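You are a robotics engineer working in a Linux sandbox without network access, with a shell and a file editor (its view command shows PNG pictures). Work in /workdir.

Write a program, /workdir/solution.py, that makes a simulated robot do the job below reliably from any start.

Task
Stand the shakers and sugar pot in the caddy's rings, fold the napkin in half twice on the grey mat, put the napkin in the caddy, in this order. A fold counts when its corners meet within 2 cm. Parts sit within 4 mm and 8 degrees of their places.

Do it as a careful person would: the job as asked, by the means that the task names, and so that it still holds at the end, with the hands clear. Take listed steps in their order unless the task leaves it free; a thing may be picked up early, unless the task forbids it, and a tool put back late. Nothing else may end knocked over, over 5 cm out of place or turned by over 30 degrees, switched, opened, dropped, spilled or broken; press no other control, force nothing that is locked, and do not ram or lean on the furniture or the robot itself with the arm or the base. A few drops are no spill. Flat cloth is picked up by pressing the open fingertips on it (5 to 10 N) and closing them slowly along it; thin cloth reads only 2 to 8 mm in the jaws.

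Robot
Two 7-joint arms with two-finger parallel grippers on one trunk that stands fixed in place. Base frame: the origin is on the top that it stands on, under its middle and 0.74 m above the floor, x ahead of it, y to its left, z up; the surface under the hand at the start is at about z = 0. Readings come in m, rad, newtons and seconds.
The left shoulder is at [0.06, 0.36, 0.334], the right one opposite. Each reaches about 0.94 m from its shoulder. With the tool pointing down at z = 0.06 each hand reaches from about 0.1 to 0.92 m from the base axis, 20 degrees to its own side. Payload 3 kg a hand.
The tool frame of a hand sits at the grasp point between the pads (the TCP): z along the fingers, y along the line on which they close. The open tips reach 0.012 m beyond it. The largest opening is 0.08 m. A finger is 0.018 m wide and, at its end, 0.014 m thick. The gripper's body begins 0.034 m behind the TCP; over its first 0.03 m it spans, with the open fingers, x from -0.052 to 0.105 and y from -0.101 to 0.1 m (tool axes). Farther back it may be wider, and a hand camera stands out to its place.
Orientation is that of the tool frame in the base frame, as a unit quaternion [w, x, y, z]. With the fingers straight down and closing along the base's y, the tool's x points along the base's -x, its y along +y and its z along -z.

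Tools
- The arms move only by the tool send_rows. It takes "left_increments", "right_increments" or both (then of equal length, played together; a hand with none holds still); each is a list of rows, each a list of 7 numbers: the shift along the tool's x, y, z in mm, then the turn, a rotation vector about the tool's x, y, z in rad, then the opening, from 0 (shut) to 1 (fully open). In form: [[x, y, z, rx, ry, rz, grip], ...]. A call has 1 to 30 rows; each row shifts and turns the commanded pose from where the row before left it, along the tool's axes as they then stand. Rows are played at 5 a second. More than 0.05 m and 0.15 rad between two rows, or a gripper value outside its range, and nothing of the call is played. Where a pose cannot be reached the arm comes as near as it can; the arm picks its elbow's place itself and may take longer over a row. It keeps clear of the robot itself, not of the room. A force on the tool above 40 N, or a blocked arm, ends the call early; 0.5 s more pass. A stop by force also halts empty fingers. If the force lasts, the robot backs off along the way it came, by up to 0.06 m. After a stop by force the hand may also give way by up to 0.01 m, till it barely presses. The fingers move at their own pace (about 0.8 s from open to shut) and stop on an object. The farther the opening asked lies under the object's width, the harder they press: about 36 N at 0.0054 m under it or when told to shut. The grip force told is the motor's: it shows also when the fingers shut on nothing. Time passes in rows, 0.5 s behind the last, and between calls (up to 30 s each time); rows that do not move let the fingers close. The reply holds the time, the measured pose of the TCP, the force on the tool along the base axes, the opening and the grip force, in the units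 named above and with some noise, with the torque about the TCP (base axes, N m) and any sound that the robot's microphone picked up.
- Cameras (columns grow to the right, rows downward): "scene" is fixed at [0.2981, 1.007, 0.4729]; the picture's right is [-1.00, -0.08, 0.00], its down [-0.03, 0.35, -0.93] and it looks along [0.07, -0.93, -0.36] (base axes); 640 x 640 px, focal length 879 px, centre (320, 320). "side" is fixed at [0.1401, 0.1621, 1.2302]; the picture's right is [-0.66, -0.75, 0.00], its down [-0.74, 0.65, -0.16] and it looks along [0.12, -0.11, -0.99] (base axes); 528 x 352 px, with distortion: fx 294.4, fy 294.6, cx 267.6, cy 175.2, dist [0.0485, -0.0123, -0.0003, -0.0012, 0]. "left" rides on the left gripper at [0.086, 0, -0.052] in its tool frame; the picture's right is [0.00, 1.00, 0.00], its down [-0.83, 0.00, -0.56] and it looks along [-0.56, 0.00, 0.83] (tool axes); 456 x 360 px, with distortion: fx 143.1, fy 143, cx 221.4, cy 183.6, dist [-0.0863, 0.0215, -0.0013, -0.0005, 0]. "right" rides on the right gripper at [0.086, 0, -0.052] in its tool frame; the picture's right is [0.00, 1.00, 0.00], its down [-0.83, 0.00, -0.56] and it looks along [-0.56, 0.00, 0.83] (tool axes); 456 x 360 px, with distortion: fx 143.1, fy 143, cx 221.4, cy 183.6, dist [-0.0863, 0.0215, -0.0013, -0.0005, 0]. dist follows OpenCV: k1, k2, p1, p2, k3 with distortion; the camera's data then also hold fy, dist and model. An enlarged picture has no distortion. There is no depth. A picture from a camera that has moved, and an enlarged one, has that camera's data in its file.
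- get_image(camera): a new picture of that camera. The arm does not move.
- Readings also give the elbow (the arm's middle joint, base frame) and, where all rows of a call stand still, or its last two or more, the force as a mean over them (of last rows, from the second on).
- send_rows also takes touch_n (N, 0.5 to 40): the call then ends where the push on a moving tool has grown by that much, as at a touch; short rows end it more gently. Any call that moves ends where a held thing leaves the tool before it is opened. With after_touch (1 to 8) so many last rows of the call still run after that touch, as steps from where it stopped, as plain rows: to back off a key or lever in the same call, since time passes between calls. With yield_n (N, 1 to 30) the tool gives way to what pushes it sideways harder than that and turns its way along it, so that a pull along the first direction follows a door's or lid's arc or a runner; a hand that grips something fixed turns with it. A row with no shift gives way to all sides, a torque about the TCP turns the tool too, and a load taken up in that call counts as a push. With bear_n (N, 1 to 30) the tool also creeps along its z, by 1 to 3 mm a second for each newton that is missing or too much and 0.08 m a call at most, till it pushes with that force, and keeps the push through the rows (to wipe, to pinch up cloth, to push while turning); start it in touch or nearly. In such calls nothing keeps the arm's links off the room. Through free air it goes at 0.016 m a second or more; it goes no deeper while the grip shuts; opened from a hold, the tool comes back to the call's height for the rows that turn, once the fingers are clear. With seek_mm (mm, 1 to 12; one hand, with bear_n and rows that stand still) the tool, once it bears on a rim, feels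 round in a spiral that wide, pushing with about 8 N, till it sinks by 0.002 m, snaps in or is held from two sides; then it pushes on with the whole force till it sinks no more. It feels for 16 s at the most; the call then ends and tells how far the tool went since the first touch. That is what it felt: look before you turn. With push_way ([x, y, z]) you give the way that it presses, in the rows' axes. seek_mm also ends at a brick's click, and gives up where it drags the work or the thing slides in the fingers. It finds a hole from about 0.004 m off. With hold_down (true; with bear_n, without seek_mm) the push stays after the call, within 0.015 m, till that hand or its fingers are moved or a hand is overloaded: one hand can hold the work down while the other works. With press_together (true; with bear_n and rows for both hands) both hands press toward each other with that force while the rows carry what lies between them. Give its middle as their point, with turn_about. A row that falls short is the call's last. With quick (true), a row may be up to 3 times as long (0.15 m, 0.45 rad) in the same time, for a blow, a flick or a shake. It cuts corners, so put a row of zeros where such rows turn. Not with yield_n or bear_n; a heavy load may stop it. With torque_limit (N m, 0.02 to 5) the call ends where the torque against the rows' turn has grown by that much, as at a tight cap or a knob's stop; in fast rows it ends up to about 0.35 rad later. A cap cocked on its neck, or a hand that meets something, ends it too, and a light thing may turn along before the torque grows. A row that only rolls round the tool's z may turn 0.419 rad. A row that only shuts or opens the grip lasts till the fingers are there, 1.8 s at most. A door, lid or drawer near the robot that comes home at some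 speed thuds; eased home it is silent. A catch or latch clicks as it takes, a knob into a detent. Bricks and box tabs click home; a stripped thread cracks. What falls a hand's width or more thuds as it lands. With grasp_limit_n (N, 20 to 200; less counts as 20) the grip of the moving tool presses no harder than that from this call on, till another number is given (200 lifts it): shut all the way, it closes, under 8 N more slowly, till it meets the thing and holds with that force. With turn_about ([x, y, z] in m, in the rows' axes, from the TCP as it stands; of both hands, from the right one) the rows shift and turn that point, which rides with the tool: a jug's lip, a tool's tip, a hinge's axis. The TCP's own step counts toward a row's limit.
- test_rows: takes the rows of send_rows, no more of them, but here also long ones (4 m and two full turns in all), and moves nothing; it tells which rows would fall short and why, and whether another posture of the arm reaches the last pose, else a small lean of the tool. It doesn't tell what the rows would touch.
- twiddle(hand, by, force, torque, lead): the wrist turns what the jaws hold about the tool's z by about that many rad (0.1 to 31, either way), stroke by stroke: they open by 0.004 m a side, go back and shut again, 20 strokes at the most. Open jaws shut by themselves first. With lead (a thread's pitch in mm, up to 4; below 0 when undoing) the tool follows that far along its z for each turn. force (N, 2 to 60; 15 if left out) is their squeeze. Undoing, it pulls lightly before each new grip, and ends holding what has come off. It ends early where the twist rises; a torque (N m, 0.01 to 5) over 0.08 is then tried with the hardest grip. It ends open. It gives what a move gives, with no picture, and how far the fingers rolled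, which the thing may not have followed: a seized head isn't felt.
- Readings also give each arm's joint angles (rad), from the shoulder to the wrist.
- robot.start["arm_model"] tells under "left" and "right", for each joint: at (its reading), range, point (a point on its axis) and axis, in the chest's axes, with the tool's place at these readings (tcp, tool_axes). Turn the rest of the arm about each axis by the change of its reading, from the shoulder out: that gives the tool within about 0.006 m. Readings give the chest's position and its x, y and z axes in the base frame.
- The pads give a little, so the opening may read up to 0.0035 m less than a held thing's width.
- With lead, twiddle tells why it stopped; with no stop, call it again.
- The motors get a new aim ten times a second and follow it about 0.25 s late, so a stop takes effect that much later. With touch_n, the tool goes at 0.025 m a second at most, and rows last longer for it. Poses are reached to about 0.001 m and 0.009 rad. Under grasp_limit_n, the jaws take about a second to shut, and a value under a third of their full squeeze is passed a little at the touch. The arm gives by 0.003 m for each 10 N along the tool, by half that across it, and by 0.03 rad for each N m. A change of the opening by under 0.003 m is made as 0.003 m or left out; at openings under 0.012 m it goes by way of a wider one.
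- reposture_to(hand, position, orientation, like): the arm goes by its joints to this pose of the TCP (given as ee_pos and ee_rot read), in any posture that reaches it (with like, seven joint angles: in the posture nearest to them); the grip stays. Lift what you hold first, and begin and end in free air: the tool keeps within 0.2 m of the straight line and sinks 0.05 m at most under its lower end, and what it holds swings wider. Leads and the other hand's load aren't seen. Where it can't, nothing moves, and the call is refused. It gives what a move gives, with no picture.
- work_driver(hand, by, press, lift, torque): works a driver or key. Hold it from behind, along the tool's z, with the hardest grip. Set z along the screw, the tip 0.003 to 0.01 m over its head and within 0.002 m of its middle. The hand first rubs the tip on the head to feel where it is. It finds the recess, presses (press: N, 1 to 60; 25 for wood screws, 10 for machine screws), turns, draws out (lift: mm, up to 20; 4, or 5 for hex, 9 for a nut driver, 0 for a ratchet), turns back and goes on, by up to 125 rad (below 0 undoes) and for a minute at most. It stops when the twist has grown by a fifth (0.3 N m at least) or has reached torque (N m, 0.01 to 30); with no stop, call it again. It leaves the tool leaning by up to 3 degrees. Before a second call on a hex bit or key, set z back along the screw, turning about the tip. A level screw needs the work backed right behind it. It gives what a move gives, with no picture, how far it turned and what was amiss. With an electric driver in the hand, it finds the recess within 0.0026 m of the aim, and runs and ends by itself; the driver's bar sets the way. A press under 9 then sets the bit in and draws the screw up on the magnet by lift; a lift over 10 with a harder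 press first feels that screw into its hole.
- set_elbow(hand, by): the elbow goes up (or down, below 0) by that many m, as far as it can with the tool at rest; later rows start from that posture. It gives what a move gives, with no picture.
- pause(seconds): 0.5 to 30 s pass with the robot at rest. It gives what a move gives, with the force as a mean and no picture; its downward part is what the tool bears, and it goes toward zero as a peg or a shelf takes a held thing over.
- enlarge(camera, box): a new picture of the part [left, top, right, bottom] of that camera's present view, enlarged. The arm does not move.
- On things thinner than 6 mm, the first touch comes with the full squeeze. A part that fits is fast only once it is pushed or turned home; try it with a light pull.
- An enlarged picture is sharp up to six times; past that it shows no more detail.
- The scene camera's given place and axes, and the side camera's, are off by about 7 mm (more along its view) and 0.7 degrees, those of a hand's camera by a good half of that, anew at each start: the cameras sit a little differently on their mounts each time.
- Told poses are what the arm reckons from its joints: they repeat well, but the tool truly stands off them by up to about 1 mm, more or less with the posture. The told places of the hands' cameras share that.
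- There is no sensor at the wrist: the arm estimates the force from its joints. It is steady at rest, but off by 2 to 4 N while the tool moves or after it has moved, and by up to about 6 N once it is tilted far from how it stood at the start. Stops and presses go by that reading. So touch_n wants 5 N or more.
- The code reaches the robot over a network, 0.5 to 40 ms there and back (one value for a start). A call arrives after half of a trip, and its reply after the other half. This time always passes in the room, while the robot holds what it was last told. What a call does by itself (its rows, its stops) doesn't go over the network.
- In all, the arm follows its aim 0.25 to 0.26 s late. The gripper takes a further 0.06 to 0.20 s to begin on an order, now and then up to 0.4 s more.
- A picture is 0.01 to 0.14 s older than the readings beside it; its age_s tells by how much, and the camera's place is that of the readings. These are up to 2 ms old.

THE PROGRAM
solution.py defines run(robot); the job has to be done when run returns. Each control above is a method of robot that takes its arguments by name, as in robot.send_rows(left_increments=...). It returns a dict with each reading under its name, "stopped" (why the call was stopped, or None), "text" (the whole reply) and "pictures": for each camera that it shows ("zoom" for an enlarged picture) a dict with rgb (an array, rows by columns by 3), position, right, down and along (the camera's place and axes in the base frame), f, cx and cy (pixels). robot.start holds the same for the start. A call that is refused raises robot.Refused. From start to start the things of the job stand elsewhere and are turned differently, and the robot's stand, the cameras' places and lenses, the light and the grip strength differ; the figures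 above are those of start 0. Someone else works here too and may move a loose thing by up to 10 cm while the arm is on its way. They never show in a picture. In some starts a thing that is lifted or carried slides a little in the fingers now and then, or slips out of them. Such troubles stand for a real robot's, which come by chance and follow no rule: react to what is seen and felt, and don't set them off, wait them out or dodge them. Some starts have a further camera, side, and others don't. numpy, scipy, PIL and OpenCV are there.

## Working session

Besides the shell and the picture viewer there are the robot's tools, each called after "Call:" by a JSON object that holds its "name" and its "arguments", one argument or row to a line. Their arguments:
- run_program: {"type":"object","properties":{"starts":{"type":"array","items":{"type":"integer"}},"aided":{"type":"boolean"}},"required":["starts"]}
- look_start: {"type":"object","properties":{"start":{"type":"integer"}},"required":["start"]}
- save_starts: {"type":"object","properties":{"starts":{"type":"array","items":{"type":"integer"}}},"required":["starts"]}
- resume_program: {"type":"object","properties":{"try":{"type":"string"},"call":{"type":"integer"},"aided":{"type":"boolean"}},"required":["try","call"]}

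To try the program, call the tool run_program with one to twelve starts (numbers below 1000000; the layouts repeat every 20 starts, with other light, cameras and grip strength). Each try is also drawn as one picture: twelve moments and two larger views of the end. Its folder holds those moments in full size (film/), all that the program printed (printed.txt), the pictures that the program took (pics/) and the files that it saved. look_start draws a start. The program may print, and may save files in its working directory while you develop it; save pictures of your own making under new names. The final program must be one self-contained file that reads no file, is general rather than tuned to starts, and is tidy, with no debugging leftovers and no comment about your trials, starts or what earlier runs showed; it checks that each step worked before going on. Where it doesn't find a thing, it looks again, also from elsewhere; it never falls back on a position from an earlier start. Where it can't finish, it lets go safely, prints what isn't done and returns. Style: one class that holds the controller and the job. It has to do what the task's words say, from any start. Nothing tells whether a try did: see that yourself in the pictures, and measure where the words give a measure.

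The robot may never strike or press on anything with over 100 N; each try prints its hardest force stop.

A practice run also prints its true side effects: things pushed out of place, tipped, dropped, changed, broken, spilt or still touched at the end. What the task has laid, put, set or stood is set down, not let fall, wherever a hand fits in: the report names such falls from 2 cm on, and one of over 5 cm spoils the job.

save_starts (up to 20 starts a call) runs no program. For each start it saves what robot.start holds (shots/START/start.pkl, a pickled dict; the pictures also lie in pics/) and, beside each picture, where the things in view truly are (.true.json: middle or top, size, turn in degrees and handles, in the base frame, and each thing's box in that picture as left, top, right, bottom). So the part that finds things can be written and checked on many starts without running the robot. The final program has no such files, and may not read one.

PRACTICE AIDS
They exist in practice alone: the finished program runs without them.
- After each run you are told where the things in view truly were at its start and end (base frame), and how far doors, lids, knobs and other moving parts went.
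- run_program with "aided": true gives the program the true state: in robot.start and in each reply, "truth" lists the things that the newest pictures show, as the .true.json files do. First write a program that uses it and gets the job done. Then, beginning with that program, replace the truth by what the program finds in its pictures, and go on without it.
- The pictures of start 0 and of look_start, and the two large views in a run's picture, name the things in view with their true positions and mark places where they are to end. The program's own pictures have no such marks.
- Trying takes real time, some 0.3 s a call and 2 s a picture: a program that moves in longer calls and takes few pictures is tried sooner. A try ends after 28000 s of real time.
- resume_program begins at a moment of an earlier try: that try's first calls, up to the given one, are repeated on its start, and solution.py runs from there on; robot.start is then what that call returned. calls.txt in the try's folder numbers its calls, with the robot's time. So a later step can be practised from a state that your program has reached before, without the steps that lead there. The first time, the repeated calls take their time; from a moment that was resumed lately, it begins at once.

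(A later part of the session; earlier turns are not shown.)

View /workdir/v/m.png

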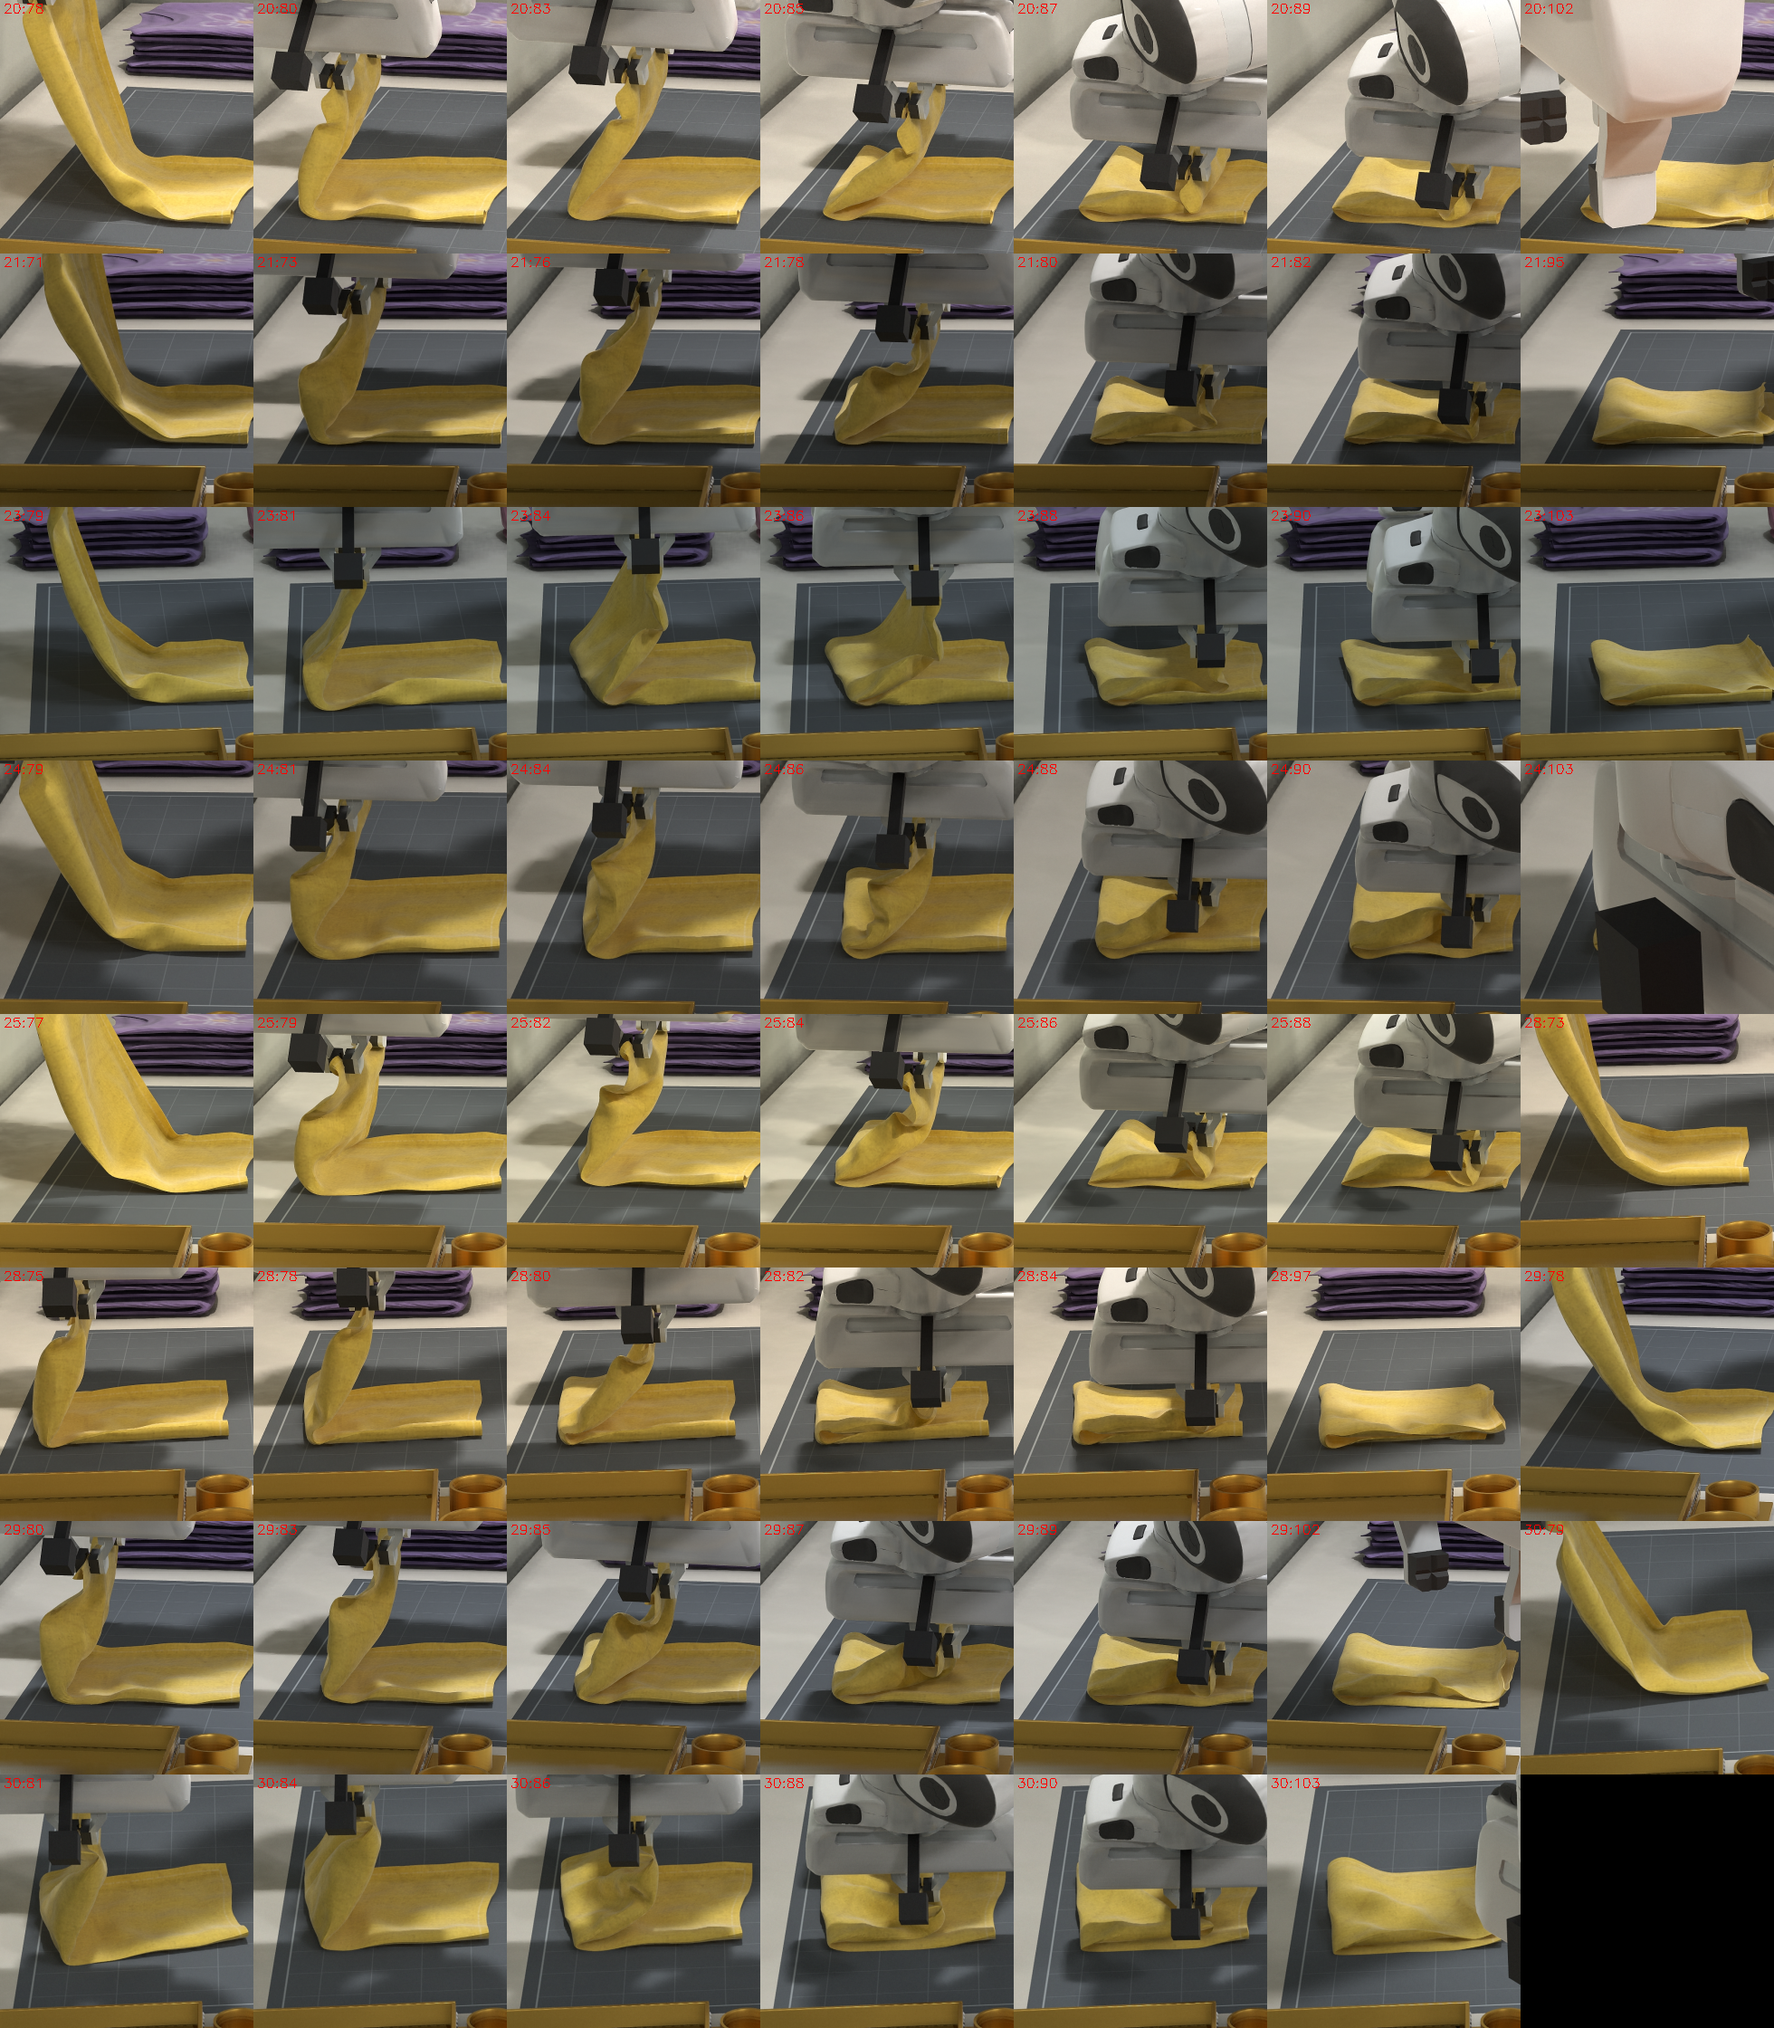

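```bash
cd /workdir && tail -28 runs/134_start25/log.txt | cut -c1-250; grep -v "pic \|test" runs/134_start28/log.txt | head -24 | cut -c1-260; for d in runs/13[1-4]*; do echo ${d:5:3}.${d:14} $(grep "\] open" $d/log.txt | awk '{print $4 substr($5,1,1)}') $(grep -m1 "w aim" $d/log.txt | tr -d '[].' | awk '{print $7-$5}'); done | awk '{printf "%s | ", $0} NR%4==0{print ""}'
```

```text
                      ~~~~~^^^^^^^^
  File "solution.py", line 1642, in until
    job.last = o = job.see_napkin()
                   ~~~~~~~~~~~~~~^^
  File "solution.py", line 1116, in see_napkin
    self.park("left")
    ~~~~~~~~~^^^^^^^^
  File "solution.py", line 793, in park
    self.settle_at(hand, at(self.shoulder[hand][:2] + 0.38 * direction(outward), 0.3), pointing_down(outward),
    ~~~~~~~~~~~~~~^^^^^^^^^^^^^^^^^^^^^^^^^^^^^^^^^^^^^^^^^^^^^^^^^^^^^^^^^^^^^^^^^^^^^^^^^^^^^^^^^^^^^^^^^^^^
                   FULL_OPENING)
                   ^^^^^^^^^^^^^
  File "solution.py", line 786, in settle_at
    self.reading = self.robot.reposture_to(
                   ~~~~~~~~~~~~~~~~~~~~~~~^
        hand=hand, position=position.tolist(), orientation=np.roll(rotation.as_quat(), 1).tolist(),
        ^^^^^^^^^^^^^^^^^^^^^^^^^^^^^^^^^^^^^^^^^^^^^^^^^^^^^^^^^^^^^^^^^^^^^^^^^^^^^^^^^^^^^^^^^^^
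        like=[mirror * self.bearing(hand, position), 0.0, 0.0, 2.4, 0.0, 0.9, -mirror * turn])
        ^^^^^^^^^^^^^^^^^^^^^^^^^^^^^^^^^^^^^^^^^^^^^^^^^^^^^^^^^^^^^^^^^^^^^^^^^^^^^^^^^^^^^^
  File "solution.py", line 1574, in call
    r = f(**k); s.n += 1; s.t = r.get('t', s.t)
           ~~~~~~~~~~~~^^
Refused: it found no way there; nothing moved

[21 36s] K seen0 [[219, 187, 1], [190, 31, 1], [351, 22, 1], [353, 205, 1]] open 0.3 top 0.043 gaps [159, 183, 135, 161, 211, 238]
[21 36s] open 0.29 False [([192, 35], np.float64(0.62)), ([259, 6], np.float64(0.16)), ([382, 30], np.float64(0.56)), ([375, 142], np.float64(0.22)), ([354, 203], np.float64(0.82)), ([170, 184], np.float64(0.51))]
[28 50s] K seen0 [[245, -113, 5], [274, -395, 1], [529, -436, 1], [575, -122, 1]] open 0.83 top 0.026 gaps [284, 317, 330, 258, 430, 406]
[28 50s] open 0.81 False [([277, -392], np.float64(0.77)), ([565, -428], np.float64(0.92)), ([576, -121], np.float64(0.82)), ([245, -110], np.float64(0.7))]
[32 50s] KEEP
[35 56s] aim left -0.0059999999999999845 -0.001999999999999981
[36 56s] aim right 2.0816681711721685e-17 -0.0014999999999999805
[36 56s] K aimed [[245, -113, 5], [274, -395, 1], [529, -436, 1], [575, -122, 1]] open 0.83 top 0.026 gaps [284, 317, 330, 258, 430, 406]
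[36 56s] w aim [ 247. -116.] [ 576. -121.]
[37 60s] press [(np.float64(0.014), 7.4, 0.538), (np.float64(0.0134), 8.2, 0.487)]
[38 61s] w pinch [0.0022, 0.0022]
[38 61s] tcp [[0.2905, -0.149, 0.0249], [0.5359, -0.1561, 0.0245]]
[39 61s] K held [[252, -139, 18], [274, -395, 1], [529, -433, 1], [564, -136, 18]] open 0.77 top 0.028 gaps [258, 300, 312, 258, 404, 389]
[41 66s]    >> swing stopped in row 1 (right hand): the force on the tool changed by as much as was asked; the commanded pose now lies on the row's line, as far along as the tool got
[41 66s] w span [ 0.2641 -0.0033] [[3.4, 0.6, 0.2], [-0.6, 0.9, 1.0]]
[42 66s] K hung [[252, -28, 354], [280, -40, 50], [552, -15, 47], [583, -15, 365]] open 0.08 top 0.372 gaps [306, 320, 331, 273, 429, 438]
[45 74s] w free left [ 253. -268.] [(array([ 259., -275.]), np.float64(0.89))]
[46 74s] w free right [ 588. -270.] [(array([ 591., -278.]), np.float64(0.8))]
[46 74s] K mid [[251, -84, 108], [262, -282, 1], [598, -285, 1], [581, -76, 111]] open 0.62 top 0.121 gaps [225, 237, 330, 336, 415, 395]
[46 74s] w at [ 259. -275.] [ 591. -278.]
[49 79s] K laid [[247, -255, 7], [263, -304, 1], [599, -289, 1], [574, -235, 10]] open 0.51 top 0.022 gaps [52, 60, 328, 336, 354, 319]
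[63 117s] K seen1 [[251, -287, 10], [266, -301, 1], [600, -283, 1], [580, -278, 9]] open 0.52 top 0.023 gaps [22, 22, 329, 334, 349, 315]
[63 117s] shape 1 [[248, -293], [603, -282], [597, -114], [259, -128]] [20. -0.  2. -3.] 0.988
[66 122s] aim left -0.013999999999999992 -0.004999999999999984
131.20 seen0[ 0.29F seen0[ 0.8F seen0[ 0.87F aimed[ held[ hung[ mid[ laid[ seen1[ aimed[ held[ mid[ laid[ seen2[ held[ laid[ seen2[ 322 | 131.21 seen0[ 0.29F seen0[ 0.79F seen0[ 0.86F aimed[ held[ hung[ mid[ laid[ seen1[ aimed[ held[ mid[ laid[ seen2[ held[ laid[ seen2[ 324 | 131.22 seen0[ 0.29F seen0[ 0.8F seen0[ 0.87F aimed[ held[ hung[ mid[ laid[ seen1[ aimed[ held[ mid[ laid[ seen2[ held[ laid[ seen2[ 331 | 131.23 seen0[ 0.29F seen0[ 0.81F aimed[ held[ hung[ mid[ laid[ seen1[ aimed[ held[ mid[ laid[ seen2[ held[ laid[ seen2[ 333 | 
131.24 seen0[ 0.29F seen0[ 0.82F seen0[ 0.87F aimed[ held[ hung[ mid[ laid[ seen1[ aimed[ held[ mid[ laid[ seen2[ held[ laid[ seen2[ 334 | 131.25 seen0[ 0.29F seen0[ 0.79F seen0[ 0.87F aimed[ held[ hung[ mid[ laid[ seen1[ aimed[ held[ mid[ laid[ seen2[ held[ laid[ seen2[ 329 | 131.26 seen0[ 0.29F seen0[ 0.79F seen0[ 0.86F aimed[ held[ hung[ mid[ laid[ seen1[ aimed[ held[ mid[ laid[ seen2[ held[ laid[ seen2[ 326 | 131.27 seen0[ 0.29F seen0[ 0.81F aimed[ held[ hung[ mid[ hung[ mid[ laid[ seen1[ aimed[ held[ mid[ laid[ seen2[ held[ laid[ seen2[ 322 | 
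131.28 seen0[ 0.29F seen0[ 0.8F seen0[ 0.87F aimed[ held[ hung[ mid[ laid[ seen1[ aimed[ held[ mid[ laid[ seen2[ held[ laid[ seen2[ 328 | 131.29 seen0[ 0.29F seen0[ 0.79F seen0[ 0.86F aimed[ held[ hung[ mid[ laid[ seen1[ aimed[ held[ mid[ laid[ seen2[ held[ laid[ seen2[ 327 | 131.30 seen0[ 0.29F seen0[ 0.79F seen0[ 0.86F aimed[ held[ hung[ mid[ laid[ seen1[ aimed[ held[ mid[ laid[ seen2[ held[ laid[ seen2[ 325 | 131.31 seen0[ 0.29F seen0[ 0.77F seen0[ 0.86F aimed[ held[ hung[ mid[ laid[ seen1[ aimed[ held[ mid[ laid[ seen2[ held[ laid[ seen2[ 326 | 
132.20 seen0[ 0.29F seen0[ 0.84F aimed[ held[ hung[ mid[ laid[ seen1[ aimed[ held[ mid[ laid[ seen2[ held[ laid[ seen2[ 321 | 132.21 seen0[ 0.29F seen0[ 0.79F seen0[ 0.86F aimed[ held[ hung[ mid[ laid[ seen1[ aimed[ held[ mid[ laid[ seen2[ held[ laid[ seen2[ 324 | 132.22 seen0[ 0.29F seen0[ 0.76F seen0[ 0.86F aimed[ held[ hung[ mid[ laid[ seen1[ aimed[ held[ mid[ laid[ seen2[ held[ laid[ seen2[ 327 | 132.23 seen0[ 0.29F seen0[ 0.8F seen0[ 0.87F aimed[ held[ hung[ mid[ laid[ seen1[ aimed[ held[ mid[ laid[ seen2[ held[ laid[ seen2[ 325 | 
132.24 seen0[ 0.29F seen0[ 0.79F seen0[ 0.88F aimed[ held[ hung[ mid[ laid[ seen1[ aimed[ held[ mid[ laid[ seen2[ held[ laid[ seen2[ 322 | 132.25 seen0[ 0.29F seen0[ 0.81F seen0[ 0.87F aimed[ held[ hung[ mid[ laid[ seen1[ aimed[ held[ mid[ laid[ seen2[ held[ laid[ seen2[ 332 | 132.26 seen0[ 0.29F seen0[ 0.82F aimed[ held[ hung[ mid[ laid[ seen1[ aimed[ held[ mid[ laid[ seen2[ held[ laid[ seen2[ 331 | 132.27 seen0[ 0.29F seen0[ 0.8F seen0[ 0.87F aimed[ held[ hung[ mid[ laid[ seen1[ aimed[ held[ mid[ laid[ seen2[ held[ laid[ seen2[ 324 | 
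132.28 seen0[ 0.29F seen0[ 0.85F aimed[ held[ hung[ mid[ laid[ seen1[ aimed[ held[ mid[ laid[ seen2[ held[ laid[ seen2[ 329 | 132.29 seen0[ 0.29F seen0[ 0.78F seen0[ 0.86F aimed[ held[ hung[ mid[ laid[ seen1[ aimed[ held[ mid[ laid[ seen2[ held[ laid[ seen2[ 328 | 132.30 seen0[ 0.29F seen0[ 0.79F seen0[ 0.87F aimed[ held[ hung[ mid[ laid[ seen1[ aimed[ held[ mid[ laid[ seen2[ held[ laid[ seen2[ 326 | 132.31 seen0[ 0.29F seen0[ 0.8F seen0[ 0.87F aimed[ held[ hung[ mid[ laid[ seen1[ aimed[ held[ mid[ laid[ seen2[ held[ laid[ seen2[ 328 | 
133.20 seen0[ 0.29F seen0[ 0.78F seen0[ 0.87F aimed[ held[ hung[ mid[ laid[ seen1[ aimed[ held[ mid[ laid[ seen2[ held[ laid[ seen2[ 325 | 133.21 seen0[ 0.29F seen0[ 0.8F aimed[ held[ hung[ mid[ laid[ seen1[ aimed[ held[ mid[ laid[ seen2[ held[ laid[ seen2[ 330 | 133.22 seen0[ 0.29F seen0[ 0.79F seen0[ 0.87F aimed[ held[ hung[ mid[ laid[ seen1[ aimed[ held[ mid[ laid[ seen2[ held[ laid[ seen2[ 329 | 133.23 seen0[ 0.29F seen0[ 0.8F seen0[ 0.89F aimed[ held[ hung[ mid[ laid[ seen1[ aimed[ held[ mid[ laid[ seen2[ held[ laid[ seen2[ 323 | 
133.24 seen0[ 0.28F seen0[ 0.71F seen0[ 0.82F aimed[ held[ hung[ mid[ laid[ seen1[ aimed[ held[ mid[ laid[ seen2[ held[ laid[ seen2[ 335 | 133.25 seen0[ 0.29F seen0[ 0.8F seen0[ 0.86F aimed[ held[ hung[ mid[ laid[ seen1[ aimed[ held[ mid[ laid[ seen2[ held[ laid[ seen2[ 333 | 133.26 seen0[ 0.29F seen0[ 0.72F seen0[ 0.84F aimed[ held[ hung[ mid[ laid[ seen1[ aimed[ held[ mid[ laid[ seen2[ held[ laid[ seen2[ 328 | 133.27 seen0[ 0.29F seen0[ 0.8F seen0[ 0.86F aimed[ held[ hung[ mid[ laid[ seen1[ aimed[ held[ mid[ laid[ seen2[ held[ laid[ seen2[ 326 | 
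133.28 seen0[ 0.29F seen0[ 0.82F aimed[ held[ hung[ mid[ laid[ seen1[ aimed[ held[ mid[ laid[ seen2[ held[ laid[ seen2[ 310 | 133.29 seen0[ 0.29F seen0[ 0.76F seen0[ 0.86F aimed[ held[ hung[ mid[ laid[ seen1[ aimed[ held[ mid[ laid[ seen2[ held[ laid[ seen2[ 327 | 133.30 seen0[ 0.29F seen0[ 0.79F seen0[ 0.86F aimed[ held[ hung[ mid[ laid[ seen1[ aimed[ held[ mid[ laid[ seen2[ held[ laid[ seen2[ 327 | 133.31 seen0[ 0.29F seen0[ 0.81F aimed[ held[ hung[ mid[ laid[ seen1[ aimed[ held[ mid[ laid[ seen2[ held[ laid[ seen2[ 332 | 
134.20 seen0[ 0.29F seen0[ 0.8F seen0[ 0.88F aimed[ held[ hung[ mid[ laid[ seen1[ aimed[ held[ st[ st[ mid[ st[ st[ st[ st[ laid[ seen2[ 321 | 134.21 seen0[ 0.29F seen0[ 0.8F aimed[ held[ hung[ mid[ laid[ seen1[ aimed[ held[ st[ st[ mid[ st[ st[ st[ st[ laid[ seen2[ 320 | 134.23 seen0[ 0.29F seen0[ 0.77F seen0[ 0.84F aimed[ held[ hung[ mid[ laid[ seen1[ aimed[ held[ st[ st[ mid[ st[ st[ st[ st[ laid[ seen2[ 312 | 134.24 seen0[ 0.29F seen0[ 0.79F seen0[ 0.87F aimed[ held[ hung[ mid[ laid[ seen1[ aimed[ held[ st[ st[ mid[ st[ st[ st[ st[ laid[ seen2[ 324 | 
134.25 seen0[ 0.29F seen0[ 0.79F seen0[ 0.86F aimed[ held[ hung[ mid[ laid[ seen1[ aimed[ held[ st[ st[ mid[ st[ st[ st[ st[ laid[ 331 | 134.28 seen0[ 0.29F seen0[ 0.81F aimed[ held[ hung[ mid[ laid[ seen1[ aimed[ held[ st[ st[ mid[ st[ st[ st[ st[ laid[ seen2[ 329 | 134.29 seen0[ 0.29F seen0[ 0.79F seen0[ 0.86F aimed[ held[ hung[ mid[ laid[ seen1[ aimed[ held[ st[ st[ mid[ st[ st[ st[ st[ laid[ seen2[ 326 | 134.30 seen0[ 0.29F seen0[ 0.75F seen0[ 0.86F aimed[ held[ hung[ mid[ laid[ seen1[ aimed[ held[ st[ st[ mid[ st[ st[ st[ st[ laid[ seen2[ 331 | 
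```

```bash
cd /workdir; ls; wc -l src/*.py
```

```text
base.py
cl.py
dev.py
e.py
e106.py
e109.py
e110.py
ed.py
f1.py
f2.py
f3.py
final.py
k4.py
k5.py
k6.py
k7.py
k8.py
kin.py
kl.sh
ks.py
lg.sh
lib.py
mk.sh
mkfinal.sh
mont.py
mounts018.pkl
nv.py
nv2.py
ortho.py
ov.py
pics
pk.py
pv.py
q1.py
q2.py
q3.py
q4.py
runs
rv.py
s1.py
s10.py
s11.py
s12.py
s13.py
s14.py
s15.py
s16.py
s17.py
s18.py
s2.py
s3.py
s4.py
s5.py
s6.py
s7.py
s8.py
s9.py
shots
sn.py
solution.py
src
st.py
start0
sv.py
t.py
t_cal.py
tb.sh
v
   12 src/00_head.py
   56 src/05_const.py
   70 src/10_geom.py
  122 src/20_pics.py
  183 src/30_things.py
  170 src/40_napkin.py
   43 src/45_hand.py
  186 src/60_ctrl.py
  253 src/70_stand.py
  459 src/80_napkin.py
    4 src/90_run.py
 1558 total
```

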